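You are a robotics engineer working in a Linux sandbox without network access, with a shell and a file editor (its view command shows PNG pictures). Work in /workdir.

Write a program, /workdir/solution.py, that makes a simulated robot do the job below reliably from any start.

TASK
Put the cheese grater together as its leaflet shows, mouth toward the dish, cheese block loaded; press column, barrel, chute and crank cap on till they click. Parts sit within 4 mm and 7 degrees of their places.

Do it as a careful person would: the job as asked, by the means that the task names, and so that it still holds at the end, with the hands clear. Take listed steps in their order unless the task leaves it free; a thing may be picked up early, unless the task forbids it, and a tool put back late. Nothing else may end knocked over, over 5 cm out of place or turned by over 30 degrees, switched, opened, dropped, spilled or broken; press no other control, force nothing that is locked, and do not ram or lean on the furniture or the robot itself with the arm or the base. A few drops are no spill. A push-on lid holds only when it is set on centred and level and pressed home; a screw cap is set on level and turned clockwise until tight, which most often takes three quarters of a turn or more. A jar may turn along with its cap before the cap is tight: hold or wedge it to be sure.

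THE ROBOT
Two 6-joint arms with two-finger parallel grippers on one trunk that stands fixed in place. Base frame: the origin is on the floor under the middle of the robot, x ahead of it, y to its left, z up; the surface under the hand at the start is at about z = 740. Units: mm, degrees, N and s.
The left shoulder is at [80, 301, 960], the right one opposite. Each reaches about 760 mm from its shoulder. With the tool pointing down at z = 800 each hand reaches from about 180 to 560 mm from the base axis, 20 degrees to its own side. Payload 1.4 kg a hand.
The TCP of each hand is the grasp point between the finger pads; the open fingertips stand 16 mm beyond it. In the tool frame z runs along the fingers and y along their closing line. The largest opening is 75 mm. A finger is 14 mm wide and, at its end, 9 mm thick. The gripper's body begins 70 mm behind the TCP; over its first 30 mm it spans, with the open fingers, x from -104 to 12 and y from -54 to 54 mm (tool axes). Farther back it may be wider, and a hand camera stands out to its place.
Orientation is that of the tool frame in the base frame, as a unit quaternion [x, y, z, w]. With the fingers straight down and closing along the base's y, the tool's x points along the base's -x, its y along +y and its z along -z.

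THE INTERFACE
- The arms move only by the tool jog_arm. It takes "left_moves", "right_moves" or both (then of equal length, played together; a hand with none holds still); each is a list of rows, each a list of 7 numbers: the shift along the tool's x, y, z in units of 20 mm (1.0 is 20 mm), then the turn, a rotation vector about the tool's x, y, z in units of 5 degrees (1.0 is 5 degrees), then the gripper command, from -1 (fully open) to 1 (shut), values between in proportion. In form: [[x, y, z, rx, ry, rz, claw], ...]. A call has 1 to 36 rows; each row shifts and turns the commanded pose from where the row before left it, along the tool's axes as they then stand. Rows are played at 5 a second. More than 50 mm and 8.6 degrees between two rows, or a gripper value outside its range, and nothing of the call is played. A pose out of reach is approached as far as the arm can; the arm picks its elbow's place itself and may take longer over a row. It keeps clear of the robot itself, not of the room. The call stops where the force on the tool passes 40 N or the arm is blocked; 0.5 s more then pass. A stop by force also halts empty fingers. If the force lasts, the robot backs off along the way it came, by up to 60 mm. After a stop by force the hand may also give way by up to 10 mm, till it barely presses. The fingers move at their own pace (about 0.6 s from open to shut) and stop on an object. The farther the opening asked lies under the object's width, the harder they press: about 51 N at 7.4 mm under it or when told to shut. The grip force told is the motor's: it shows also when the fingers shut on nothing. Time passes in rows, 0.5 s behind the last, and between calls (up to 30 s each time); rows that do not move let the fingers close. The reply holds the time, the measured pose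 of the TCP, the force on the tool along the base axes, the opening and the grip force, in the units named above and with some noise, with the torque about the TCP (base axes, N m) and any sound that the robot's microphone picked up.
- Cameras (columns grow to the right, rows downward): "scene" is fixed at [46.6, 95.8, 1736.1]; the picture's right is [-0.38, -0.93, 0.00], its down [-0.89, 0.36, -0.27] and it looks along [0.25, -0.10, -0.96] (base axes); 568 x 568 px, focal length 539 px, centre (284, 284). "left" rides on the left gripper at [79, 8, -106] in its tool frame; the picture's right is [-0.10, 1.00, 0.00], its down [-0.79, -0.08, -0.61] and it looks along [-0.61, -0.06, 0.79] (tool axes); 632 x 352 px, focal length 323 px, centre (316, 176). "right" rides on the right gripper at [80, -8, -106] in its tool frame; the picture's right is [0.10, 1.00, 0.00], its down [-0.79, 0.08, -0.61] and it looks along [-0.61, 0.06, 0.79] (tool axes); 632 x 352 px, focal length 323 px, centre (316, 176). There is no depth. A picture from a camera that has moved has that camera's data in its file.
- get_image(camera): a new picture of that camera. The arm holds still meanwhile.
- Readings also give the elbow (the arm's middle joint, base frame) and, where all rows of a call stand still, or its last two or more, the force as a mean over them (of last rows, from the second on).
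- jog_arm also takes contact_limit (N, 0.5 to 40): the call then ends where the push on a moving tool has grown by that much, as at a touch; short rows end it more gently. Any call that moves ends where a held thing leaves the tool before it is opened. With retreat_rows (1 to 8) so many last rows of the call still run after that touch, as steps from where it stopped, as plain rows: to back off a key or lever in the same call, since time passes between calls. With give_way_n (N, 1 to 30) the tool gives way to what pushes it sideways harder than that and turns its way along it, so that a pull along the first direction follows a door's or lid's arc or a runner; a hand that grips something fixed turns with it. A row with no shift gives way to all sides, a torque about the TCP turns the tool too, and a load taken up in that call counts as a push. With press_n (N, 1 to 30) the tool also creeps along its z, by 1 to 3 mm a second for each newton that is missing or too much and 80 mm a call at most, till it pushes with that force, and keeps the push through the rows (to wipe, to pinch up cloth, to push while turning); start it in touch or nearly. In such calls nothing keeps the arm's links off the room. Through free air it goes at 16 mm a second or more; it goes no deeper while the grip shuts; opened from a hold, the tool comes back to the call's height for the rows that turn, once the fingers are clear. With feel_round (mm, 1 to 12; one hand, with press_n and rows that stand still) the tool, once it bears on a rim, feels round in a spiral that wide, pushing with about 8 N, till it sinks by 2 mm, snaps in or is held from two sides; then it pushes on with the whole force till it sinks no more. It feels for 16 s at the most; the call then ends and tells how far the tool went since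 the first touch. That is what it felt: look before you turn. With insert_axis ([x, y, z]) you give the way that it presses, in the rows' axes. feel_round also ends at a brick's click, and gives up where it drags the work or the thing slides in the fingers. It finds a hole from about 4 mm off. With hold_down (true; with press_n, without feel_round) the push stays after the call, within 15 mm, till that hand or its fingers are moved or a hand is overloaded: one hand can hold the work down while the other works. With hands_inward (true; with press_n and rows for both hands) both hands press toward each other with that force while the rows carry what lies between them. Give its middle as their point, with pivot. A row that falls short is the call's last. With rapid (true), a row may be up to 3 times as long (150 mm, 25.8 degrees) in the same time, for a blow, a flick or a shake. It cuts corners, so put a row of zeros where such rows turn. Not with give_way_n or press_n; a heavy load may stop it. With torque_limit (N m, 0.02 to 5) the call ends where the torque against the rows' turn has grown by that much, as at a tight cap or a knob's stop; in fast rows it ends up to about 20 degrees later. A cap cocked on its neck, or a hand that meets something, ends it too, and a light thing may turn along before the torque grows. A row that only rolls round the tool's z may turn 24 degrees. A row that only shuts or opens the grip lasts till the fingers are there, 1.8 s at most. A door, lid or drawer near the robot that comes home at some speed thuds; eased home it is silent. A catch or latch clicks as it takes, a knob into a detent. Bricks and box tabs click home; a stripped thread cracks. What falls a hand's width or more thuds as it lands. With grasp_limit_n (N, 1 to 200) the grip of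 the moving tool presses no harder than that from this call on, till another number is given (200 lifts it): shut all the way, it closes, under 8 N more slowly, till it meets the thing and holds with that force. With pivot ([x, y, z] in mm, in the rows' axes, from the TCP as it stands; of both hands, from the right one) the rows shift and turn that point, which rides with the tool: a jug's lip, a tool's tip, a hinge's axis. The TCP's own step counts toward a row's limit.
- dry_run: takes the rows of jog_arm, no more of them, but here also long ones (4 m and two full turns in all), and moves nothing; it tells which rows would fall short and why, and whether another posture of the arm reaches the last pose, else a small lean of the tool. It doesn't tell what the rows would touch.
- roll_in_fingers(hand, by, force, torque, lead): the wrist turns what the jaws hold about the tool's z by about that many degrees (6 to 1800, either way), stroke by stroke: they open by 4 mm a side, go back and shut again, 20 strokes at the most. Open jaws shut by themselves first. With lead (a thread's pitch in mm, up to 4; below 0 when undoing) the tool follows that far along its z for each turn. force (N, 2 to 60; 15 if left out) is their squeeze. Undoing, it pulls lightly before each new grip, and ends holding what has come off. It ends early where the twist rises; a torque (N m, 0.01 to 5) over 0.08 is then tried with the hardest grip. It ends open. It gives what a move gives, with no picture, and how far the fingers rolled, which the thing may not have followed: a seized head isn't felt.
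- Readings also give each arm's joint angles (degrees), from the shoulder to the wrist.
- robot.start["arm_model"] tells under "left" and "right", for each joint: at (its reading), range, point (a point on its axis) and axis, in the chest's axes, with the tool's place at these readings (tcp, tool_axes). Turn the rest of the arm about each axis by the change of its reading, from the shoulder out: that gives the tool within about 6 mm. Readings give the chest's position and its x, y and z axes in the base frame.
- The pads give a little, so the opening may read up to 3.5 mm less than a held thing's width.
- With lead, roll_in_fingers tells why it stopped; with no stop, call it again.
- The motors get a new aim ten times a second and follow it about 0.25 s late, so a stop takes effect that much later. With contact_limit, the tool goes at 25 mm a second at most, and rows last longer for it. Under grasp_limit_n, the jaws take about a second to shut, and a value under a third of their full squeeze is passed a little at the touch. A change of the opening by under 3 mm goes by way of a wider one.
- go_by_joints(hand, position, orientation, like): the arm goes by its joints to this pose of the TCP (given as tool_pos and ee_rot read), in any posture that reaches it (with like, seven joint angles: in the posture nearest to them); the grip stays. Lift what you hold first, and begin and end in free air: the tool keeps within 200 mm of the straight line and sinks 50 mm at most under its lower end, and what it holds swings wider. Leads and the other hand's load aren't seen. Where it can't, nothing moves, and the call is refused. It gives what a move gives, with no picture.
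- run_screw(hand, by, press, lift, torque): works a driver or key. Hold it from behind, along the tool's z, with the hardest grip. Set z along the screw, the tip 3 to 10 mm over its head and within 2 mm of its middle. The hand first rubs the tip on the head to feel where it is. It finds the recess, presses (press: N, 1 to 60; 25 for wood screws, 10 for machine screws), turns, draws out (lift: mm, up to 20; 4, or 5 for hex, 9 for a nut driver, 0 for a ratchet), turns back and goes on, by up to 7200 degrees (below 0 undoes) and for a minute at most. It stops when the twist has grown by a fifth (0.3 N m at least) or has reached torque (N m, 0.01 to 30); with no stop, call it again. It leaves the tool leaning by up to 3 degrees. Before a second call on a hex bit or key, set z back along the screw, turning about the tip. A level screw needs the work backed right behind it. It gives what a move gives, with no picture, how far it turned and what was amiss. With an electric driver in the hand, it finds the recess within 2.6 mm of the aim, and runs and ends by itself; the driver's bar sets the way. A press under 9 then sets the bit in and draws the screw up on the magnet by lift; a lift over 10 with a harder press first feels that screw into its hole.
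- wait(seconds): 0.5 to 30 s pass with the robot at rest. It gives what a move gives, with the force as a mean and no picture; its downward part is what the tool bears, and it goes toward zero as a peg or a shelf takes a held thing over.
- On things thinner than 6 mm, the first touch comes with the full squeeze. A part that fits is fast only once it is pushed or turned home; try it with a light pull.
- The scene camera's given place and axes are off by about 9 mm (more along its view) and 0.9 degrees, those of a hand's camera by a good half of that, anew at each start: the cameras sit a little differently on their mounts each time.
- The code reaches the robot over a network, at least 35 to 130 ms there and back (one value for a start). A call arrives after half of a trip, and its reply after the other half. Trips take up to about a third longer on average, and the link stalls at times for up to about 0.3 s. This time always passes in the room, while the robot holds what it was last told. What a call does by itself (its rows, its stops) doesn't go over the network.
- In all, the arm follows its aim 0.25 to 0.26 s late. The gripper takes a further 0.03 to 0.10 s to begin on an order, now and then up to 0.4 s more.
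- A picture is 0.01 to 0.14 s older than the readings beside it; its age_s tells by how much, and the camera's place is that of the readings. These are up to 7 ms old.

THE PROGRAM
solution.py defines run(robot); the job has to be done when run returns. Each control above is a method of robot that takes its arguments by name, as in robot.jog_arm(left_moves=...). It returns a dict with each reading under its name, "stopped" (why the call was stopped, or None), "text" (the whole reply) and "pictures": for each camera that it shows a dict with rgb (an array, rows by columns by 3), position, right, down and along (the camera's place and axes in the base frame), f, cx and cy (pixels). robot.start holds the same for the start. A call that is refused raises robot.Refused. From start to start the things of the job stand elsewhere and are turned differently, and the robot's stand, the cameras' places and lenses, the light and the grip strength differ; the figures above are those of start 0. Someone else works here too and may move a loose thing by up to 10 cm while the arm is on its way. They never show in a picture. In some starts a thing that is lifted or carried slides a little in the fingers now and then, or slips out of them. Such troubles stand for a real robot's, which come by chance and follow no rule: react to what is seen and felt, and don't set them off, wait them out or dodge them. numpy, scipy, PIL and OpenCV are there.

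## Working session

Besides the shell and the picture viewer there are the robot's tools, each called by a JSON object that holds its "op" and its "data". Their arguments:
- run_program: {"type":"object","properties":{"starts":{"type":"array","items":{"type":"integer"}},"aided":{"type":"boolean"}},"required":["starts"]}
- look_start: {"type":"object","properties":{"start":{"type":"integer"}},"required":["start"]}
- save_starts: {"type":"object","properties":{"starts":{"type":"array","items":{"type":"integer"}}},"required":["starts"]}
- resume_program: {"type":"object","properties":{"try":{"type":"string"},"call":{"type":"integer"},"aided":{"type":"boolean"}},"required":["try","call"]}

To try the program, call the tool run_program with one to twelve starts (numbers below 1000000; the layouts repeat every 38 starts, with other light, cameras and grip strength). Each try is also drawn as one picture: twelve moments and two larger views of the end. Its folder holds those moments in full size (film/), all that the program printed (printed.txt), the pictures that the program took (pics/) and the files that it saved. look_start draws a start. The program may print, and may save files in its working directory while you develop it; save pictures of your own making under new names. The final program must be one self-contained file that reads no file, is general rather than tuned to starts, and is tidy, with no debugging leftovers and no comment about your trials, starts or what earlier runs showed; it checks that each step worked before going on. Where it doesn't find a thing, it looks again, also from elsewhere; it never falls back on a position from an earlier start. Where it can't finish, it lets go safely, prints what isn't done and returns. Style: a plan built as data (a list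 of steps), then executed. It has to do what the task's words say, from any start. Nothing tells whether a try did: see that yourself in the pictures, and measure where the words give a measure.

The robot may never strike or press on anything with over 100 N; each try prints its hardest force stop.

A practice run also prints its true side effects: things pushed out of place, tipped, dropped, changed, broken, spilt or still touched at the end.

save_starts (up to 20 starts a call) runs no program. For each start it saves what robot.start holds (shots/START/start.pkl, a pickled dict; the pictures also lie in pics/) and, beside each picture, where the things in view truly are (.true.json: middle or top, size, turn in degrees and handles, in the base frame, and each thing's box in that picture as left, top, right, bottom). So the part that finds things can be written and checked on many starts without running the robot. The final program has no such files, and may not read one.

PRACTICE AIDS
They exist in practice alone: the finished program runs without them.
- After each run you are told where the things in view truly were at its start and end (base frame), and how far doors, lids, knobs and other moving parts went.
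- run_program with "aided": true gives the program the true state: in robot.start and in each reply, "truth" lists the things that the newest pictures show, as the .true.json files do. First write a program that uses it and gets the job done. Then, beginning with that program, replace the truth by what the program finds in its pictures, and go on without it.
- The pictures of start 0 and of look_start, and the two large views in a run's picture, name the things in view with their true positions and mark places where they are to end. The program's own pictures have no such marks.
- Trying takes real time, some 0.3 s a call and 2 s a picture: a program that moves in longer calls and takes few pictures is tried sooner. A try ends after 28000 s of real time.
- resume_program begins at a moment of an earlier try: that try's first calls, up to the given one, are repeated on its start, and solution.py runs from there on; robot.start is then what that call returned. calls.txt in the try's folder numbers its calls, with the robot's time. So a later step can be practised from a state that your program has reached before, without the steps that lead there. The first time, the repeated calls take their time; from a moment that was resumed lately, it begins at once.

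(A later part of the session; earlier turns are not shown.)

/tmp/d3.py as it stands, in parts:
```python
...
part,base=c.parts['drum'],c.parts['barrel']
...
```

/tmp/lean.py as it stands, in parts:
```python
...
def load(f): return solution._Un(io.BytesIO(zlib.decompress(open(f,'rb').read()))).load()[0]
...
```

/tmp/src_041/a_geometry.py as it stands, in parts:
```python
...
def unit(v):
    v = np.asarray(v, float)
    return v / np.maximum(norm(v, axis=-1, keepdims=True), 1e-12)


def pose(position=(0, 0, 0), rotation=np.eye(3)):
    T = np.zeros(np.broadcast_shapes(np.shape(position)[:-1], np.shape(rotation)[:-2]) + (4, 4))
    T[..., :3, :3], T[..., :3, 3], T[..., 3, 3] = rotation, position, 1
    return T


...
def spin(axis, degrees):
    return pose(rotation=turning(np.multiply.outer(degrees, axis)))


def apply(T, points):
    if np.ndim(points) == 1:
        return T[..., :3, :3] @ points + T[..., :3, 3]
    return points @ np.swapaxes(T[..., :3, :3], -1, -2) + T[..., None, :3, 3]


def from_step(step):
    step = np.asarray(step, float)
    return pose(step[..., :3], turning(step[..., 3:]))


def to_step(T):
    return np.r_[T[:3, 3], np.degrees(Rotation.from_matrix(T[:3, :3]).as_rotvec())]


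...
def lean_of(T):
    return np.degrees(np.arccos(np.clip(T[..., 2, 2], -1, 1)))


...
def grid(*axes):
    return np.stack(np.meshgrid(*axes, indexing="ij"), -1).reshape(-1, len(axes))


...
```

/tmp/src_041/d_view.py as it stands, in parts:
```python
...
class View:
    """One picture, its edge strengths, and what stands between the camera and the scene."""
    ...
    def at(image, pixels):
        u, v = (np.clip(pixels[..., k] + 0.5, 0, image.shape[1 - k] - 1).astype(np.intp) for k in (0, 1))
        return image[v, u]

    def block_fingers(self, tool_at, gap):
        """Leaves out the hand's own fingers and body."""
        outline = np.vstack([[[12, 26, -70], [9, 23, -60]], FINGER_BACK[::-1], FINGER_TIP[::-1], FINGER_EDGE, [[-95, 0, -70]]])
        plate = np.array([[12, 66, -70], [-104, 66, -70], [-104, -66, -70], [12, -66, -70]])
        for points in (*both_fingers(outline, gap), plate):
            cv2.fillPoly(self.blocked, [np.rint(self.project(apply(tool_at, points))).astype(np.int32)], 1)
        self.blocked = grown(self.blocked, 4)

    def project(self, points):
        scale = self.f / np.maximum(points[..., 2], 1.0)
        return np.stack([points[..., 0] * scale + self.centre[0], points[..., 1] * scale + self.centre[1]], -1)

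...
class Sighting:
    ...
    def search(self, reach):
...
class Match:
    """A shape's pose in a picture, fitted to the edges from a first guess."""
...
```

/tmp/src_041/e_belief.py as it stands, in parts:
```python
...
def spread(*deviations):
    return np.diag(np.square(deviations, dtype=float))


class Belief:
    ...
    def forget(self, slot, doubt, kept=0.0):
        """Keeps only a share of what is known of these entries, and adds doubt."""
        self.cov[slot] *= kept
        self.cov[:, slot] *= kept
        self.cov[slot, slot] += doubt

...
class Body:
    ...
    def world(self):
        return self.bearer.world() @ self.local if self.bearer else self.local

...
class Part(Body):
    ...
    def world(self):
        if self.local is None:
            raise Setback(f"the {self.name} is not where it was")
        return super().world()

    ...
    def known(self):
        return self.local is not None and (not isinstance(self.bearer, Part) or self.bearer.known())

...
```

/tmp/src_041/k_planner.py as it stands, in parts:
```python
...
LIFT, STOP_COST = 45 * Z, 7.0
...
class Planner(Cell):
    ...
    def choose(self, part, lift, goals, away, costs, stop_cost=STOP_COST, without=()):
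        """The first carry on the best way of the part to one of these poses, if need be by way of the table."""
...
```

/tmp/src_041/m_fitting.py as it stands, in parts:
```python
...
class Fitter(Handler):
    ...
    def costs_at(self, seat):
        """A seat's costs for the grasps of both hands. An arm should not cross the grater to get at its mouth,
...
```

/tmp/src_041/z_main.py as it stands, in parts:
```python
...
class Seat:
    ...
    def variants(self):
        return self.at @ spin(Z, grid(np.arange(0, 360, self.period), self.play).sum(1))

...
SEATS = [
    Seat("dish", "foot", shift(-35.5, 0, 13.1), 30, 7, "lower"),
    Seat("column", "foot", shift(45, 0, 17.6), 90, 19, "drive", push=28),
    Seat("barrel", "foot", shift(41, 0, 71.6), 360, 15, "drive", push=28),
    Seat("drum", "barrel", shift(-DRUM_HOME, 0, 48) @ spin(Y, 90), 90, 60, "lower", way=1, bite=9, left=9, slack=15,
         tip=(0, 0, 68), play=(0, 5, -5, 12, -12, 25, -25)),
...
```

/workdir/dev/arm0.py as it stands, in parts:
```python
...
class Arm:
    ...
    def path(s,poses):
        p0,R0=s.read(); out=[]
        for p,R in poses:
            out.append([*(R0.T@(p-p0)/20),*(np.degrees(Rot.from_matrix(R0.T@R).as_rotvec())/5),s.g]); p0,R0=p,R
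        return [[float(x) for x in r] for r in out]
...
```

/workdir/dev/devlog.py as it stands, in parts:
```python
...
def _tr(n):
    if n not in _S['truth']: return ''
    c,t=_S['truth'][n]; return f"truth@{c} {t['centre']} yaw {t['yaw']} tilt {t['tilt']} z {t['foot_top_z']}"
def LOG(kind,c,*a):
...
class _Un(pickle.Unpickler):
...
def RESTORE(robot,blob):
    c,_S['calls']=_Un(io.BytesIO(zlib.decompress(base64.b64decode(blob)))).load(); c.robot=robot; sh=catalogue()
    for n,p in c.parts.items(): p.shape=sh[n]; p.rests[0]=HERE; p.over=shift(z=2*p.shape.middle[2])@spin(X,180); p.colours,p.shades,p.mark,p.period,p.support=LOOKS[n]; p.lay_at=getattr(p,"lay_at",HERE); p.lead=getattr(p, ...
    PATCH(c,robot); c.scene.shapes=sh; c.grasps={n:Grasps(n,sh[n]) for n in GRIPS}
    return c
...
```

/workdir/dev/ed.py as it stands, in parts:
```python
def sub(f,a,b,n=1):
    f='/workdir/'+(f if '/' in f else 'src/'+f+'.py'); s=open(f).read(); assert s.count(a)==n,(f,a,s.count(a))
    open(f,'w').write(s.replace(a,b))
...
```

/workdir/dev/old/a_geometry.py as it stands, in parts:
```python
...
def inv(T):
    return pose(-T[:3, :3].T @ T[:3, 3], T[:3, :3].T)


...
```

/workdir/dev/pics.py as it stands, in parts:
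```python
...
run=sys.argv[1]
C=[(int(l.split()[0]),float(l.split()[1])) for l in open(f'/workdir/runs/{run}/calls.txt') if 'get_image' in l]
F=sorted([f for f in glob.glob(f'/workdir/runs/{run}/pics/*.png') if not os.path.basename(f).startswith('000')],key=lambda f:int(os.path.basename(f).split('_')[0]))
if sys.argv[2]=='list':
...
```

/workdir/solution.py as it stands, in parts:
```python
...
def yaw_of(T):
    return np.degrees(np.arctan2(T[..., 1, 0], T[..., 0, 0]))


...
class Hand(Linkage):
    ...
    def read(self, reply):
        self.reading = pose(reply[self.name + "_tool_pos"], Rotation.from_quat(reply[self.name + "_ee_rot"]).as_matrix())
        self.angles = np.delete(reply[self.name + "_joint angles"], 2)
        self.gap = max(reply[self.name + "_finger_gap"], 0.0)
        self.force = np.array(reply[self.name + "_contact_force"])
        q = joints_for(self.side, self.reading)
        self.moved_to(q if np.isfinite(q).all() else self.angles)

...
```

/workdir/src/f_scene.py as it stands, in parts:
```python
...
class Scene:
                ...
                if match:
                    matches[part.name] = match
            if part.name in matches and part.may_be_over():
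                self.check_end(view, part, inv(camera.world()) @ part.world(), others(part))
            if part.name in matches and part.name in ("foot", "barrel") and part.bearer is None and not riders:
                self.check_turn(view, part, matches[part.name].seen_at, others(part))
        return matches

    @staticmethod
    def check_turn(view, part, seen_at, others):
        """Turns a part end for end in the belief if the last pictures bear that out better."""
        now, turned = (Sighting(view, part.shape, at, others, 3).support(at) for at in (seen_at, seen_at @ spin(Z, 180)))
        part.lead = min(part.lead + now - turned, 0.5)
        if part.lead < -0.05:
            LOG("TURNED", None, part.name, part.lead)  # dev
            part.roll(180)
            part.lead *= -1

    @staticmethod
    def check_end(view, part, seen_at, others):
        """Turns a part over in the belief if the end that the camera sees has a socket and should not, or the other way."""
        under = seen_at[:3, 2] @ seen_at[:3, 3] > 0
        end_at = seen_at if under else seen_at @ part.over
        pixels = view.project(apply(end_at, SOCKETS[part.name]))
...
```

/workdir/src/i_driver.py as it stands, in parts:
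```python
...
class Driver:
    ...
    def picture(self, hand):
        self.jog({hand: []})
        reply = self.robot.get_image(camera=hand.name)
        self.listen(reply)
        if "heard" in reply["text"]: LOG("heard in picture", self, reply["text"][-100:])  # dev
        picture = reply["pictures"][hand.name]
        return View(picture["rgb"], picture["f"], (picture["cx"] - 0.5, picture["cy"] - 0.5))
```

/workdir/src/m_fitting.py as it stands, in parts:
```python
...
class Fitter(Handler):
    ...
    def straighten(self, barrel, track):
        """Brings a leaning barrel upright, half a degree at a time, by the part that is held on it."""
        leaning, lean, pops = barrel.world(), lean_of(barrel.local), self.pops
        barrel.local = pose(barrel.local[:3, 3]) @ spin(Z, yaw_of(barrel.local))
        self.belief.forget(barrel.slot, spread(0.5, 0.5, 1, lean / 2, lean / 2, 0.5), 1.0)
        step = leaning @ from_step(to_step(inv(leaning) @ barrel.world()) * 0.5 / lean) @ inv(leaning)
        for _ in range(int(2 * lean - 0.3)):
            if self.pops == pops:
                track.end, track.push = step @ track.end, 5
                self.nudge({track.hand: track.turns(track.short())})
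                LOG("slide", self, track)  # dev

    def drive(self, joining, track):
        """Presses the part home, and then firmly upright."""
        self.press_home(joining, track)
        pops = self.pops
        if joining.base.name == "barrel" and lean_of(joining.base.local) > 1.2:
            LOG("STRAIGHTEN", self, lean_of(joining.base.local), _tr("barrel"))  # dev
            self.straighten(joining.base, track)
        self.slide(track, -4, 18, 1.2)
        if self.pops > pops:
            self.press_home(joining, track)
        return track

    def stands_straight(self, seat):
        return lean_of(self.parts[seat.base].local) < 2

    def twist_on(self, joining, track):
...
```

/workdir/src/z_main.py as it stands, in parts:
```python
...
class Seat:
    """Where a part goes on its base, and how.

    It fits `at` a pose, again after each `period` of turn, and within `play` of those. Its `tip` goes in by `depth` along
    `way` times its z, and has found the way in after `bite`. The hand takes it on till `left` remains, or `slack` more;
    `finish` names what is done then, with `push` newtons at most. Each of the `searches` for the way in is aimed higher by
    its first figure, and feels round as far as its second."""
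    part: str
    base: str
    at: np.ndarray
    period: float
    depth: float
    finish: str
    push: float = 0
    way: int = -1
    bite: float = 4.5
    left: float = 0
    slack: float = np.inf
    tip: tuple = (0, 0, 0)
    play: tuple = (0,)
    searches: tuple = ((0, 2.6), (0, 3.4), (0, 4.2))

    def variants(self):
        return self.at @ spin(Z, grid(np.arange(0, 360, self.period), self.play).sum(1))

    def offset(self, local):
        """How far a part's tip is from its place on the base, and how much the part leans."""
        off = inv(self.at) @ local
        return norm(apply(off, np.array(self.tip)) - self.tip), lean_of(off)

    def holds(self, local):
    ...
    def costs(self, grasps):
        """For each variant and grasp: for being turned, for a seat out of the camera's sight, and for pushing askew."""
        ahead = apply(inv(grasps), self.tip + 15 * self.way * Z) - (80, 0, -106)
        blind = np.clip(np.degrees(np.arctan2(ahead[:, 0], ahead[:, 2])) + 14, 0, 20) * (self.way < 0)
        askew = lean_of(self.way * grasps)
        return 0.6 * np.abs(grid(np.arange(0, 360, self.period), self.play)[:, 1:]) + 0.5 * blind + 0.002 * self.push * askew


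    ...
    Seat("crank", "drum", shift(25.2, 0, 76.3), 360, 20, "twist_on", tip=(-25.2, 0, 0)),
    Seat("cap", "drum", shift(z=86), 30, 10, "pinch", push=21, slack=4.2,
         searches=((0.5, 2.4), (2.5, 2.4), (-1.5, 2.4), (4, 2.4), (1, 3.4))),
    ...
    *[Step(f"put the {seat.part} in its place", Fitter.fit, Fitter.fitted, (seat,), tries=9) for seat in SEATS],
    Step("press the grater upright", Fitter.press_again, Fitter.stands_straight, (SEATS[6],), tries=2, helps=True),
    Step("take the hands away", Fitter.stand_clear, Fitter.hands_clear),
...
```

View /workdir/view/b.png

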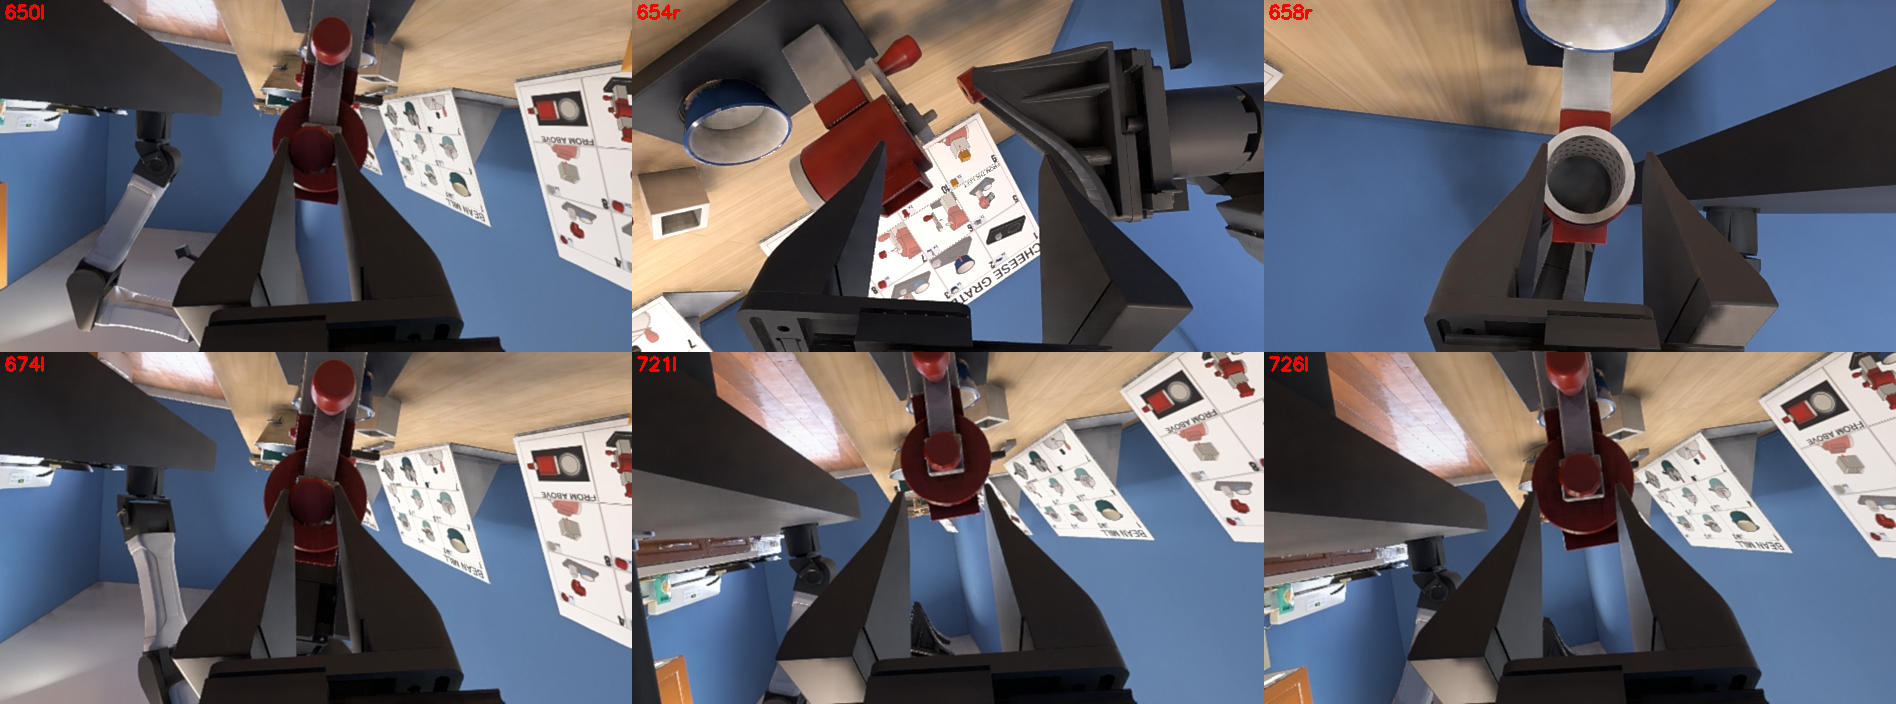

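View /workdir/view/a.png

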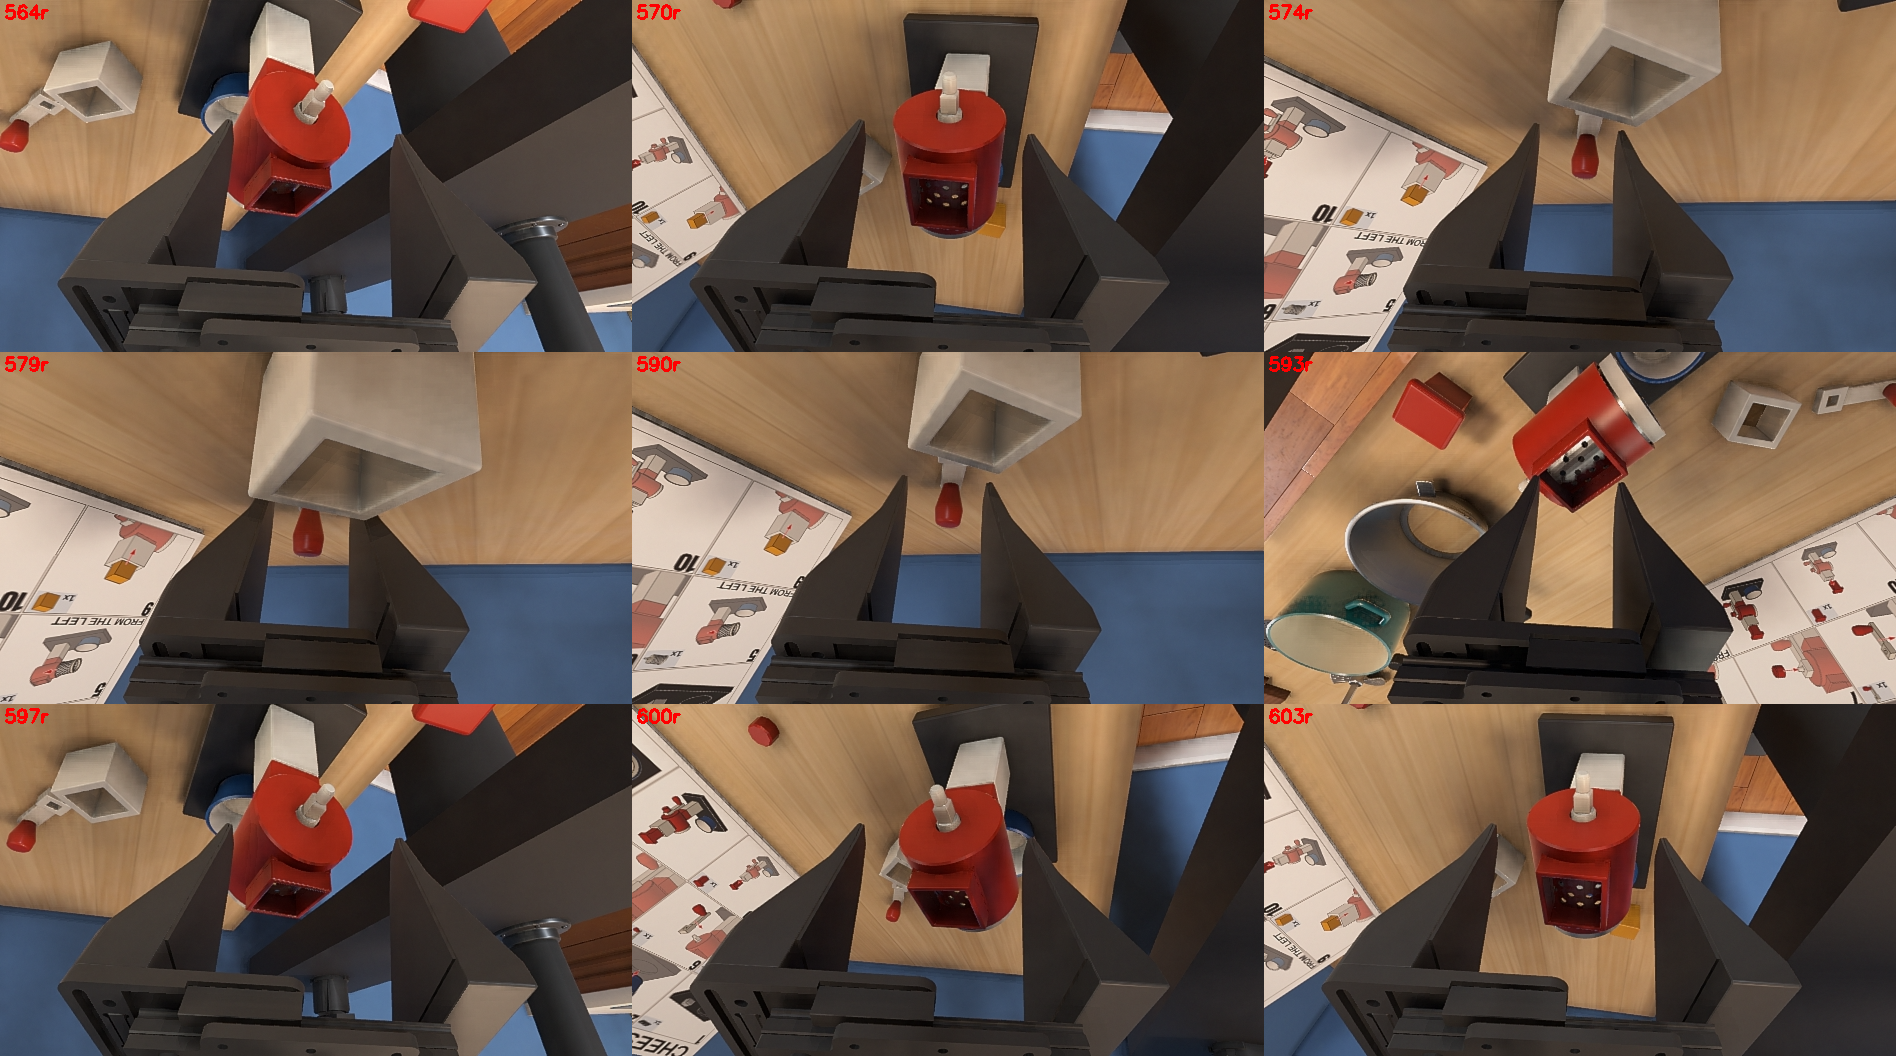

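```bash
cd /workdir && cat > /tmp/capstat.py <<'E'
import re,glob,numpy as np
from scipy.spatial.transform import Rotation as R
np.set_printoptions(suppress=True,precision=1,linewidth=200)
rows=[]
for f in sorted(glob.glob('runs/03[4-9]_*/log.txt')+glob.glob('runs/040_*/log.txt')):
    cur=None
    for l in open(f):
        if 'CHOOSE' in l: cur=dict(f=f.split('/')[1],held=[],miss=0,at=[],n=None) if 'CHOOSE cap' in l else None; continue
        if cur is None: continue
        if '   held [' in l: cur['held'].append(np.array(l.split('held [')[1].split(']')[0].split(),float))
        m=re.search(r'PRESS (\w+) cap left \S+ \[([^\]]+)\]',l)
        if m:
            v=np.array(m[2].split(),float)
            if m[1]=='lined' and cur['n'] is None: cur['n']=len(cur['held'])
            if m[1]=='missed': cur['miss']+=1
            if m[1]=='engaged': cur['ok']=v; rows.append(cur); cur=None; continue
        if 'SETBACK' in l and cur['n']: cur['ok']=None; rows.append(cur); cur=None
out=[]
for c in rows:
    H=np.array(c['held'])
    if not len(H): continue
    ax=R.from_rotvec(np.radians(H[0,3:])).apply([0,0,1]); mid=H[:,:3]+7.35*ax; ray=mid[0]-[80,0,-106]; ray/=np.linalg.norm(ray)
    ang=np.degrees(np.arctan2(np.cross(-ax,ray)[1],-ax@ray)); d=(mid-mid[0])@ray
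    out.append((ang,c['f'],c['miss'],c['ok'] is not None,d[c['n']-1],d[-1],len(H),c['ok'][:2] if c['ok'] is not None else np.zeros(2)*np.nan,mid[0]))
out.sort(key=lambda r:r[0])
for lo,hi in ((-180,-50),(-50,-25),(-25,-10),(-10,10),(10,25),(25,45),(45,65),(65,180)):
    s=[r for r in out if lo<=r[0]<hi]
    if s: print(lo,hi,'n',len(s),'fail',sum(not r[3] for r in s),'misses',[r[2] for r in s if r[2]],'drift@lined',np.round(np.mean([r[4] for r in s]),1),'sd',np.round(np.std([r[4] for r in s]),1),'off',np.round(np.nanmean([np.hypot(*r[7]) for r in s]),1))
for r in out:
    if r[2]: print(round(r[0]),r[1],'miss',r[2],r[3],'drift',round(r[4],1),round(r[5],1),r[6],r[7],r[8])
E
python /tmp/capstat.py
```

```text
-180 -50 n 37 fail 6 misses [3, 2, 5, 1, 1, 3, 5, 3, 1] drift@lined 0.5 sd 1.6 off 1.4
-25 -10 n 18 fail 0 misses [1] drift@lined -0.3 sd 0.9 off 1.1
-10 10 n 24 fail 0 misses [1] drift@lined 0.6 sd 1.0 off 1.1
-79 037_start278 miss 3 False drift 0.6 -1.7 5 [nan nan] [ 2.2  0.  10.8]
-79 039_start312 miss 2 True drift -2.5 -3.1 6 [ 1.6 -6.6] [ 1.7 -0.1 10.8]
-79 039_start349 miss 5 False drift 1.6 -1.5 8 [nan nan] [ 2.2 -0.   9.1]
-73 037_start272 miss 1 True drift 4.0 4.3 4 [-0.7 -2.3] [ 2.   0.  10.7]
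-68 037_start277 miss 1 False drift 1.0 1.0 3 [nan nan] [ 1.  -0.  10.2]
-66 035_start249 miss 3 False drift -0.3 -3.4 5 [nan nan] [ 1.7 -0.1 12.4]
-66 040_start325 miss 5 False drift -1.5 -5.5 8 [nan nan] [ 3.2  0.1 14.4]
-66 037_start277 miss 3 False drift -1.2 -3.4 5 [nan nan] [ 2.8 -0.  12.4]
-61 037_start270 miss 1 True drift -0.0 -0.0 4 [ 1.9 -1.5] [-0.  -0.2 12.6]
-18 034_start197 miss 1 True drift -0.7 -1.4 4 [1.1 1.4] [ 0.  -0.  11.4]
-9 037_start268 miss 1 True drift 0.8 0.7 4 [-1.6 -0.8] [ 0.8 -0.3 10.7]
```

```bash
cd /workdir && export OMP_NUM_THREADS=1 OPENBLAS_NUM_THREADS=1 && cp solution.py /tmp/solution_041.py && python build.py dev && sed -n 60,184p src/k_planner.py && cat > /tmp/yawt.py <<'E'
import sys,re,glob,base64,io,zlib
sys.path.insert(0,'/workdir'); import solution as S; from solution import *
for d in sorted(glob.glob('/workdir/runs/03[79]_*')+glob.glob('/workdir/runs/040_*')):
    t=open(d+'/log.txt').read()
    m=re.findall(r'\[(\d+) \d+s\] STEP put the cheese',t); f=re.findall(r'SEATED barrel.*\| truth@\d+ \[.*?\] yaw (\S+)',t); b=re.findall(r'SEATED chute.*\| truth@\d+ \[.*?\] yaw (\S+)',t)
    m0=re.findall(r'\[(\d+) \d+s\] STEP put the chute',t)
    if not(m and f and b): continue
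    ys=[]
    for mm in (m0[-1],m[0]):
        c,_=S._Un(io.BytesIO(zlib.decompress(open(f'{d}/ck_{int(mm):04d}.bin','rb').read()))).load(); ys.append(round(float(yaw_of(c.parts['barrel'].local)),1))
    print(d[-12:],ys,(float(b[-1])-float(f[-1])+180)%360-180,end=' | ')
E
cd /tmp && python /tmp/yawt.py
```

```text
2752 lines
    def stops(self, part, shunned=None):
        """For each free spot, the poses in which the part may be left there: upright, as it last lay, or a drum on its side."""
        rests, radius = [YAWS[:5] if part.period == 1 else YAWS], norm(part.shape.corners[:, :2], axis=1).max()
        if part.name == "drum" or part.lay_at[2, 2] < 0.99:
            lying = spin(Y, 92.2) @ spin(Z, (0, 90, 180, 270)) if part.name == "drum" else part.lay_at
            rests += [*part.shape.resting(YAWS[:, None] @ lying)]
            radius = max(radius, 0.82 * part.shape.radius)
        for spot in self.spots(part, radius, shunned):
            places = spot @ np.vstack(rests)
            yield places[(self.room_for(part, places) > 0) | (places[:, 2, 2] > 0.99)]

    def room_for(self, part, places):
        return self.space([part]).clearance(carried(places, part.shape.balls), table=False)

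    def choose(self, part, lift, goals, away, costs, stop_cost=STOP_COST, without=()):
        """The first carry on the best way of the part to one of these poses, if need be by way of the table."""
        grasps, space = self.grasps[part.name], self.space([part, *without])

        def rate(places, away):
            return np.hstack([grasps.rate(hand, space, places, away) for hand in self.hands])

        def weaker(a, b):
            return 0.8 * np.minimum(a, b) + 0.1 * (a + b)

        taking, ending = rate(part.world()[None], lift)[0], rate(goals, away) - costs
        enough = weaker(taking.max(), ending.max()) - stop_cost - 2
        scores = weaker(taking, ending.max(0))
        stops, stopping = [HERE], np.full((1, len(scores)), -np.inf)
        onward, worth = stopping, ending.max(0)
        for tried, places in enumerate(self.stops(part)):
            if scores.max() >= enough - 0.7 * tried:
                break
            stops, stopping, worth = [*stops, *places], np.vstack([stopping, rate(places, LIFT)]), ending.max(0)
            for _ in range(3):
                onward = weaker(stopping, weaker(stopping, worth).max(1, keepdims=True)) - stop_cost
                worth = np.maximum(worth, onward.max(0))
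            scores = weaker(taking, worth)
        first = (scores + self.restlessness * self.rng.random(len(scores))).argmax()
        LOG("choose", self, part, taking, ending, stops, scores)  # dev
        side, index = divmod(first, len(grasps.poses))
        move, way = Move(self.hands[side], grasps, index, scores[first]), [(part.world(), first)]
        while len(way) < 7 and ending[:, grasp := way[-1][1]].max() < onward[:, grasp].max():
            stop = onward[:, grasp].argmax()
            way += [(stops[stop], grasp), (stops[stop], weaker(stopping[stop], worth).argmax())]
        move.goal, move.stop = ending[:, way[-1][1]].argmax(), way[1][0] if way[1:] else None
        move.tools = np.array([place @ grasps.poses[grasp % len(grasps.poses)] for place, grasp in (*way, (goals[move.goal], way[-1][1]))])
        return move

    def grater(self, stand, before):
        """The room with the grater on this stand, as far as it is built when the turn of some part comes."""
        built = assembled(stand)
        placed = [(self.parts[name].shape, built[name]) for name in list(built)[:list(built).index(before)]]
        return Space(self.room, placed + [(part.shape, part.world()) for part in self.scene.known() if part.name == "hopper"])

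    def reach(self, part, places, space):
        return np.max([self.grasps[part.name].rate(hand, space, places, LIFT) for hand in self.hands], (0, 2))

    def reach_later(self, part, places, stand):
        """How well a part could be picked up from these places when its turn comes."""
        return self.reach(part, places, self.grater(stand, part.name))

    def choose_drag(self, part):
        """A hand, its pose with the fingertips on top of a part, and the shift that takes the part farthest into the open."""
        there, grasps, space, drags = part.world(), self.grasps["top"], self.space([part]), 40 * spokes(16)
        ways, middle = pose(drags[:, None] * np.linspace(0, 1, 5)[:, None]) @ there, apply(there, part.shape.middle)
        room = space.clearance(carried(ways, part.shape.balls), table=False)
        gain = np.maximum(self.reach(part, np.array([there, *ways[:, -1]]), space), -10) + np.r_[room[0, 0], room[:, -1]]
        free = (room.min(1) > min(room[0, 0], 2) - 1.5) & (middle[0] + drags[:, 0] > min(self.span[0][0], middle[0]))
        inside = middle + grid(*[np.arange(-36, 37, 2)] * 3)
        inside = inside[part.shape.distance(apply(inv(there), inside)) < 0.5]
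        behind = middle - 0.2 * part.shape.radius * unit(drags)
        tops = pose(inside[(inside[:, 2] - 0.4 * cdist(behind[:, :2], inside[:, :2])).argmax(1)])
        scores = np.array([np.minimum(*(grasps.rate(hand, space, at, LIFT) for at in (tops, pose(drags) @ tops))) for hand in self.hands])
        scores += np.where(free & (gain[1:] > gain[0] + 4), gain[1:] - gain[0], -np.inf)[:, None] - 0.1 * lean_of(grasps.poses @ DOWN)
        if part.bearer or scores.max() < 0:
            raise Setback(f"no way was found to take the {part.name}")
        side, k, index = np.unravel_index(scores.argmax(), scores.shape)
        LOG("DRAG", self, part.name, middle, drags[k], gain[0], gain[k + 1], scores.max(), lean_of(grasps.poses[index] @ DOWN))  # dev
        return self.hands[side], tops[k] @ grasps.poses[index], drags[k]

    def hemmed_in(self):
        """The loose parts over which the grater would grow."""
        stand = self.parts["foot"].world()
        return [part for part in self.loose() if part.name != "dish"
                and self.reach_later(part, part.world()[None], stand)[0] < min(self.reach_later(part, part.world()[None], shift(y=999))[0] - 4, 24)]

    def ease(self, stand):
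        """How well one hand could work at the crank and the other at the mouth, with the foot standing so."""
        built = assembled(stand)
        built["flange"], built["drum"], axis = built["drum"], built["drum"] @ shift(z=-9), built["drum"][:3, 2]

        def rate(name, hand, away):
            grasps, space = self.grasps[name], self.grater(stand, "crank" if name == "flange" else name)
            return grasps.rate(hand, space, built[name][None], away * axis)[0, grasps.standing | (away < 0)].max()

        best = -np.inf
        for hand in self.hands:
            if (crank := rate("crank", hand, 45)) > 0:
                other = self.other(hand)
                best = max(best, min(crank, rate("cap", hand, 35), rate("flange", other, -20) + 4, rate("drum", other, -80)))
        return best

    def choose_stand(self):
        """The shortest drag of the foot to where the work is easy, and the loose parts that are in its way."""
        foot, grasps, loose = self.parts["foot"], self.grasps["foot"], self.loose()
        start = foot.world()
        yaws = [yaw_of(start), *grid((90, -90), (0, 12, -12, 24, -24)).sum(1)]
        x, y, yaw = grid(np.arange(260, 540, 20), np.arange(-60, 200, 20), yaws).T
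        ways = dragging(start, standing(x, y, yaw), np.linspace(0, 1, 9))
        corners = apply(ways, foot.shape.corners[foot.shape.corners[:, 2] < 1])
        front = min(self.span[0][0] - 15, corners[0, 0, :, 0].min())
        clear = (self.room.distance(corners) > 25) & (corners[..., 0] > front) & (corners[..., 1] > self.room.mill + 185)
        into = inv(ways)
        hit = np.array([foot.shape.distance(apply(into, np.r_[apply(part.world(), part.shape.middle)[:2], TABLE + 5])).min(1)
                        < norm(part.shape.corners[:, :2], axis=1).max() + 10 for part in loose]).T
        costs = np.add(*apart(start, ways[:, -1])) + 70 * hit.sum(1)
        for k in sorted(np.flatnonzero(clear[:, -1].all(1)), key=costs.__getitem__):
            if self.ease(ways[k, -1]) > 32:
                blockers = list(compress(loose, hit[k]))
                space = self.space([foot, *blockers, self.parts["dish"]] if self.parts["dish"].bearer else [foot, *blockers])
                scores = np.array([grasps.rate(hand, space, ways[k], 0 * Z).min(0) for hand in self.hands])
                if scores.max() > 15:
                    side, index = np.unravel_index(scores.argmax(), scores.shape)
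                    return Move(self.hands[side], grasps, index, scores.max()), ways[k], blockers
        raise Setback("no better place was found for the foot")
037_start266 [1.2, 0.9] 1.0 | 037_start268 [0.3, 0.3] 0.0 | 037_start269 [0.7, 0.7] 1.0 | 037_start270 [1.0, 0.8] 0.0 | 037_start272 [1.1, 1.5] 1.0 | 037_start273 [1.3, 1.5] 2.0 | 037_start276 [0.9, 1.0] 1.0 | 037_start277 [0.0, -0.1] -1.0 | 037_start278 [0.8, 1.5] 3.0 | 037_start279 [0.0, 0.2] 0.0 | 037_start288 [-1.3, -1.1] -1.0 | 037_start299 [-1.4, -1.6] -2.0 | 039_start312 [0.1, 0.0] -1.0 | 039_start313 [-1.3, -1.4] -1.0 | 039_start320 [-1.3, -1.3] 0.0 | 039_start321 [-0.8, -0.3] 0.0 | 039_start323 [0.7, 1.4] 1.0 | 039_start326 [-0.3, -0.1] 0.0 | 039_start329 [-0.6, -0.8] -1.0 | 039_start332 [0.5, -0.4] -1.0 | 039_start334 [0.6, -0.1] -1.0 | 039_start337 [-2.0, -2.2] -2.0 | 039_start349 [2.0, 2.3] 1.0 | 040_start314 [1.2, 1.3] 1.0 | 040_start315 [-0.0, -0.5] -1.0 | 040_start316 [2.0, 2.1] 2.0 | 040_start317 [0.2, 0.4] -1.0 | 040_start318 [1.9, 2.5] 2.0 | 040_start319 [1.0, 1.4] 2.0 | 040_start324 [-0.0, 0.4] 1.0 | 040_start325 [-0.8, -1.2] -1.0 | 040_start327 [-0.8, -0.8] -1.0 | 040_start328 [-0.1, -0.2] 1.0 | 040_start378 [0.6, 1.9] 3.0 | 
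```

```bash
cd /workdir && export OMP_NUM_THREADS=1 OPENBLAS_NUM_THREADS=1 && python - <<'E'
exec(open('/workdir/dev/ed.py').read())
sub('z_main','''    `finish` names what is done then, with `push` newtons at most. Each of the `searches` for the way in is aimed higher by
    its first figure, and feels round as far as its second."""''','''    `finish` names what is done then, with `push` newtons at most. Each of the `searches` for the way in is aimed higher by
    its first figure, and feels round as far as its second. A small part's distance from the camera is hard to tell, so a
    grasp in which it is seen from the side costs `sidelong`."""''')
sub('z_main','''    searches: tuple = ((0, 2.6), (0, 3.4), (0, 4.2))
''','''    searches: tuple = ((0, 2.6), (0, 3.4), (0, 4.2))
    sidelong: float = 0
''')
sub('z_main','''        """For each variant and grasp: for being turned, for a seat out of the camera's sight, and for pushing askew."""
        ahead = apply(inv(grasps), self.tip + 15 * self.way * Z) - (80, 0, -106)
        blind = np.clip(np.degrees(np.arctan2(ahead[:, 0], ahead[:, 2])) + 14, 0, 20) * (self.way < 0)
        askew = lean_of(self.way * grasps)
        return 0.6 * np.abs(grid(np.arange(0, 360, self.period), self.play)[:, 1:]) + 0.5 * blind + 0.002 * self.push * askew
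''','''        """For each variant and grasp: for being turned, for a poor sight of the seat, and for pushing askew."""
        eye = np.array([80, 0, -106])
        ahead = apply(inv(grasps), self.tip + 15 * self.way * Z) - eye
        blind = np.clip(np.degrees(np.arctan2(ahead[:, 0], ahead[:, 2])) + 14, 0, 20) * (self.way < 0)
        sight = 0.5 * blind + self.sidelong * np.interp(unit(apply(grasps, eye))[:, 2], (0.6, 0.92), (1, 0))
        askew = lean_of(self.way * grasps)
        return 0.6 * np.abs(grid(np.arange(0, 360, self.period), self.play)[:, 1:]) + sight + 0.002 * self.push * askew
''')
sub('z_main','push=21, slack=4.2,','push=21, slack=4.2, sidelong=8,')
sub('m_fitting','''        """Brings a leaning barrel upright, half a degree at a time, by the part that is held on it."""
        leaning, lean, pops = barrel.world(), lean_of(barrel.local), self.pops
        barrel.local = pose(barrel.local[:3, 3]) @ spin(Z, yaw_of(barrel.local))
        self.belief.forget(barrel.slot, spread(0.5, 0.5, 1, lean / 2, lean / 2, 0.5), 1.0)
        step = leaning @ from_step(to_step(inv(leaning) @ barrel.world()) * 0.5 / lean) @ inv(leaning)
        for _ in range(int(2 * lean - 0.3)):
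''','''        """Brings the barrel upright and in line with the foot, half a degree at a time, by the part that is held on it."""
        crooked, turn, pops = barrel.world(), to_step(barrel.local)[3:], self.pops
        barrel.local = pose(barrel.local[:3, 3])
        self.belief.forget(barrel.slot, spread(0.5, 0.5, 1, *(0.3 + np.abs(turn) / 2)), 1.0)
        step = crooked @ spin(unit(turn), -0.5) @ inv(crooked)
        for _ in range(int(2 * norm(turn) - 0.3)):
''')
sub('m_fitting','''and lean_of(joining.base.local) > 1.2:
            LOG("STRAIGHTEN", self, lean_of(joining.base.local), _tr("barrel"))  # dev''','''and self.skew(joining.base) > 1.2:
            LOG("STRAIGHTEN", self, to_step(joining.base.local), _tr("barrel"))  # dev''')
sub('m_fitting','''    def stands_straight(self, seat):
        return lean_of(self.parts[seat.base].local) < 2
''','''    @staticmethod
    def skew(part):
        """How much a part leans on its base, or is twisted there, which counts for less."""
        return max(lean_of(part.local), 0.55 * abs(yaw_of(part.local)))

    def stands_straight(self, seat):
        return self.skew(self.parts[seat.base]) < 2
''')
sub('m_fitting','"""Presses the part home, and then firmly upright."""','"""Presses the part home, and then firmly straight."""')
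sub('z_main','"press the grater upright"','"press the grater straight"')
E
sed -n 30,58p src/a_geometry.py; python build.py dev && cat > /tmp/capt.py <<'E'
import sys,re,glob,base64,io,zlib
sys.path.insert(0,'/workdir'); import solution as S; from solution import *
S.P=lambda *a:None
D=sorted(glob.glob('/workdir/runs/03[79]_*')+glob.glob('/workdir/runs/040_*'))[int(sys.argv[1])::2]
for d in D:
    t=open(d+'/log.txt').read(); m=re.findall(r'\[(\d+) \d+s\] STEP put the cap',t)
    if not m: continue
    c=S.RESTORE(None,base64.b64encode(open(f'{d}/ck_{int(m[0]):04d}.bin','rb').read())); seat=SEATS[5]; part=c.parts['cap']
    if not part.known(): continue
    goals=c.parts['drum'].world()@seat.variants(); away=goals[0,:3,2]*35; r=[]
    for k in (0,8,12):
        seat.sidelong=k; mv=c.choose(part,LIFT,goals,away,c.costs_at(seat)); g=inv(goals[mv.goal])@mv.tools[-1]
        r.append(f"{np.degrees(np.arccos(unit(apply(g,np.array([80,0,-106.])))[2])):3.0f}deg n{len(mv.tools)//2-1} s{mv.score:3.0f}")
    print(d[-12:],' | '.join(r),flush=True)
E
mkdir -p /tmp/c0 /tmp/c1; (cd /tmp/c0 && python /tmp/capt.py 0 > o.txt 2>&1 & cd /tmp/c1 && python /tmp/capt.py 1 > o.txt 2>&1; wait); cat /tmp/c[01]/o.txt
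```

```text
def spin(axis, degrees):
    return pose(rotation=turning(np.multiply.outer(degrees, axis)))


def apply(T, points):
    if np.ndim(points) == 1:
        return T[..., :3, :3] @ points + T[..., :3, 3]
    return points @ np.swapaxes(T[..., :3, :3], -1, -2) + T[..., None, :3, 3]


def from_step(step):
    step = np.asarray(step, float)
    return pose(step[..., :3], turning(step[..., 3:]))


def to_step(T):
    return np.r_[T[:3, 3], np.degrees(Rotation.from_matrix(T[:3, :3]).as_rotvec())]


def apart(A, B):
    """Distance and angle between poses."""
    cosine = (np.sum(A[..., :3, :3] * B[..., :3, :3], (-1, -2)) - 1) / 2
    return norm(A[..., :3, 3] - B[..., :3, 3], axis=-1), np.degrees(np.arccos(np.clip(cosine, -1, 1)))


def adjoint(T):
    """Carries a small step from a frame into the frame in which that one has pose T."""
    R, p = T[:3, :3], T[:3, 3]
    A = np.zeros((6, 6))
2761 lines
037_start266  11deg n1 s 26 |  11deg n1 s 26 |  11deg n1 s 26
037_start269   4deg n1 s 22 |   4deg n1 s 22 |   4deg n1 s 22
037_start272  68deg n0 s 32 |  68deg n0 s 25 |   4deg n0 s 25
037_start276  75deg n1 s 16 |  75deg n1 s 10 |  11deg n1 s  9
037_start278  75deg n1 s 16 |  11deg n2 s 16 |  11deg n2 s 16
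037_start288  75deg n0 s 15 |   4deg n0 s 14 |   4deg n0 s 14
039_start312  75deg n0 s 28 |  75deg n0 s 23 |  75deg n0 s 19
039_start320  18deg n0 s 34 |  18deg n0 s 34 |  18deg n0 s 34
039_start323  11deg n0 s 27 |  11deg n0 s 27 |  11deg n0 s 27
039_start329   4deg n0 s 18 |   4deg n0 s 18 |   4deg n0 s 18
039_start334  68deg n0 s 30 |  75deg n0 s 25 |  75deg n0 s 21
040_start314  75deg n1 s 16 |  75deg n1 s 11 |   4deg n1 s  8
040_start316  11deg n1 s 19 |  11deg n1 s 19 |  11deg n1 s 19
040_start318  68deg n0 s 24 |  68deg n0 s 17 |  68deg n0 s 13
040_start325  60deg n0 s 25 |  11deg n1 s 22 |  11deg n1 s 22
040_start328  11deg n0 s 31 |  11deg n0 s 31 |  11deg n0 s 31
037_start268  11deg n0 s 25 |  11deg n0 s 25 |  11deg n0 s 25
037_start270  61deg n0 s 23 |  68deg n0 s 20 |  68deg n0 s 20
037_start273  54deg n0 s 28 |  11deg n1 s 26 |  11deg n1 s 26
037_start277  60deg n0 s 32 |  60deg n0 s 25 |  60deg n0 s 21
037_start279  11deg n0 s 24 |  11deg n0 s 24 |  11deg n0 s 24
037_start299  75deg n0 s 19 |   4deg n1 s 16 |   4deg n1 s 16
039_start313  75deg n2 s 18 |   4deg n2 s 17 |   4deg n2 s 17
039_start321   4deg n1 s 20 |   4deg n1 s 20 |   4deg n1 s 20
039_start326  75deg n0 s 25 |   4deg n0 s 21 |   4deg n0 s 21
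039_start332  11deg n2 s 14 |  11deg n2 s 14 |  11deg n2 s 14
039_start337  75deg n0 s 29 |  75deg n0 s 23 |  11deg n1 s 22
039_start349  75deg n0 s 24 |  11deg n1 s 26 |  11deg n1 s 26
040_start315  60deg n0 s 32 |  60deg n0 s 25 |  60deg n0 s 21
040_start317   4deg n1 s 20 |   4deg n1 s 20 |   4deg n1 s 20
040_start319  75deg n0 s 29 |  75deg n0 s 24 |  75deg n0 s 20
040_start324  68deg n0 s 22 |  18deg n2 s 17 |  18deg n2 s 17
040_start327  11deg n0 s 14 |  11deg n0 s 14 |  11deg n0 s 14
040_start378  11deg n1 s 23 |  11deg n1 s 23 |  11deg n1 s 23
```

```bash
cd /workdir && export OMP_NUM_THREADS=1 OPENBLAS_NUM_THREADS=1 && cat > /tmp/bias.py <<'E'
import sys,re,glob,base64,os
sys.path.insert(0,'/workdir'); import solution as S; from solution import *
S.P=lambda *a:None
np.set_printoptions(suppress=True,precision=1,linewidth=200)
crops=[]
for run in sys.argv[1:]:
    d='/workdir/runs/'+run; L=open(d+'/log.txt').read().split('\n')
    i0=[i for i,l in enumerate(L) if 'STEP put the cap' in l][0]; ck=int(L[i0][1:].split()[0])
    c=S.RESTORE(None,base64.b64encode(open(f'{d}/ck_{ck:04d}.bin','rb').read()))
    i1=[i for i,l in enumerate(L) if 'PRESS lined cap' in l][0]; ic=[i for i in range(i0,i1) if 'CHOOSE cap' in L[i]][-1]
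    C=[int(l.split()[0]) for l in open(d+'/calls.txt') if 'get_image' in l]
    F=sorted([f for f in glob.glob(d+'/pics/*.png') if not os.path.basename(f).startswith('000')],key=lambda f:int(os.path.basename(f).split('_')[0]))
    H=[i for i in range(ic,i1) if '   held [' in L[i]]; out=[]; first=None
    for i in H:
        call=int(L[i][1:].split()[0]); f=F[C.index(call)]; hand=c.hands['right' in os.path.basename(f)]
        import json; J=json.load(open(f[:-4]+'.json')); J=J.get('camera',J)
        v=View(cv2.imread(f)[...,::-1],J['f'],(J['cx']-.5,J['cy']-.5)); v.block_fingers(inv(hand.camera.local),19)
        loc=from_step(np.array(L[i].split('held [')[1].split(']')[0].split(),float)); at=inv(hand.camera.local)@loc
        r=unit(at[:3,3]); rl=at[:3,:3].T@r; first=first or norm(at[:3,3])
        D=block_diag(np.eye(3)*1+np.outer(rl,rl)*15**2,np.diag([9,9,1.]))
        m=Match(v,c.parts['cap'].shape,at,D,at,[]); m=Match(v,c.parts['cap'].shape,at,D,m.seen_at,[])
        sd=np.sqrt(np.r_[rl,0,0,0]@inv(m.information+inv(D))@np.r_[rl,0,0,0])
        out.append(f'{norm(at[:3,3])-first:4.1f}>{norm(m.seen_at[:3,3])-first:4.1f}±{sd:.1f}')
    p=v.project(apply(m.seen_at,7*Z)).astype(int); im=cv2.resize(v.rgb[p[1]-40:p[1]+40,p[0]-40:p[0]+40,::-1],None,fx=4,fy=4,interpolation=cv2.INTER_CUBIC)
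    for q in v.project(apply(m.seen_at,m.sighting.points)): cv2.circle(im,tuple(np.rint((q-p+40.5)*4-.5).astype(int)),1,(0,255,0),-1)
    cv2.putText(im,run[-3:],(4,18),0,.6,(0,255,255),2); crops.append(im)
    eng=[l.split('left')[1][:45] for l in L[i1:i1+500] if 'PRESS engaged cap' in l][:1]
    print(run,round(float(np.degrees(np.arccos(abs(rl[2]))))),'  '.join(out),eng)
while len(crops)%4: crops.append(0*crops[0])
cv2.imwrite('/workdir/view/a.png',np.vstack([np.hstack(crops[i:i+4]) for i in range(0,len(crops),4)]))
E
rm -f view/a.png; cd /tmp/c0 && python /tmp/bias.py 040_start325 039_start349 039_start312 037_start278 037_start277 037_start272 037_start270 040_start315 040_start319 040_start318 039_start334 040_start328
```

```text
040_start325 63  0.0>-2.1±1.5  -2.2>-4.3±1.5  -3.3>-4.5±1.6  -1.5>-4.9±1.5 []
039_start349 75  0.0>-1.8±2.0  -1.0>-2.2±2.1  -1.3>-1.7±2.1   1.7>-1.5±2.0 []
039_start312 77  0.0>-3.5±2.0  -1.4>-3.2±2.0  -2.0>-3.2±2.1  -2.5>-3.7±2.0 [' 0.8 [ 1.6 -6.6  0.3  0.2 -0.2 -0.2] F [ 8.  ']
037_start278 74  0.0>-2.0±1.5  -1.4>-2.6±1.5   0.6>-2.3±1.5 []
037_start277 63  0.0>-1.9±1.3  -2.2>-4.3±1.4  -1.2>-4.5±1.4 []
037_start272 66  0.0>-2.8±1.6  -1.8>-3.4±1.6   4.0> 4.6±1.7 [' 1.6 [-0.7 -2.3 -0.9 -0.3  0.5 -0.4] F [ 0.3 ']
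037_start270 57  0.0> 0.3±1.7  -0.1>-0.5±1.7   0.0>-0.5±1.7 [' 1.5 [ 1.9 -1.5  0.3  0.1 -0.1  0.1] F [ 3.4 ']
040_start315 57  0.0>-0.0±1.5  -0.7>-1.5±1.4  -1.3>-2.0±1.4  -0.8>-1.2±1.5 [' 0.7 [-0.9  0.7 -0.3 -0.   0.3 -0.6] F [2.5 6']
040_start319 73  0.0>-2.6±2.1  -2.0>-5.7±2.0   1.7> 2.5±2.3 [' 1.8 [ 1.4  0.7  1.2 -0.3 -0.2 -0.1] F [1.2 6']
040_start318 67  0.0>-2.4±1.9  -2.0>-5.0±2.0   3.4> 3.3±2.0 [' 2.1 [ 1.  -0.3  1.1 -0.1 -0.1 -0.5] F [1.8 8']
039_start334 66  0.0> 1.3±2.0   0.5> 1.3±2.0   0.5>-1.1±2.3  -1.3>-1.6±2.3  -0.9>-1.3±2.0 [' 1.3 [-0.6  0.8  0.7 -0.2  0.3 -0.1] F [ 2.  ']
040_start328 15  0.0>-2.5±2.0  -0.7> 0.9±2.0   0.4> 0.7±2.0 [' 1.4 [ 0.6  0.1 -2.4 -0.1 -0.  -0.2] F [-3.4 ']
```

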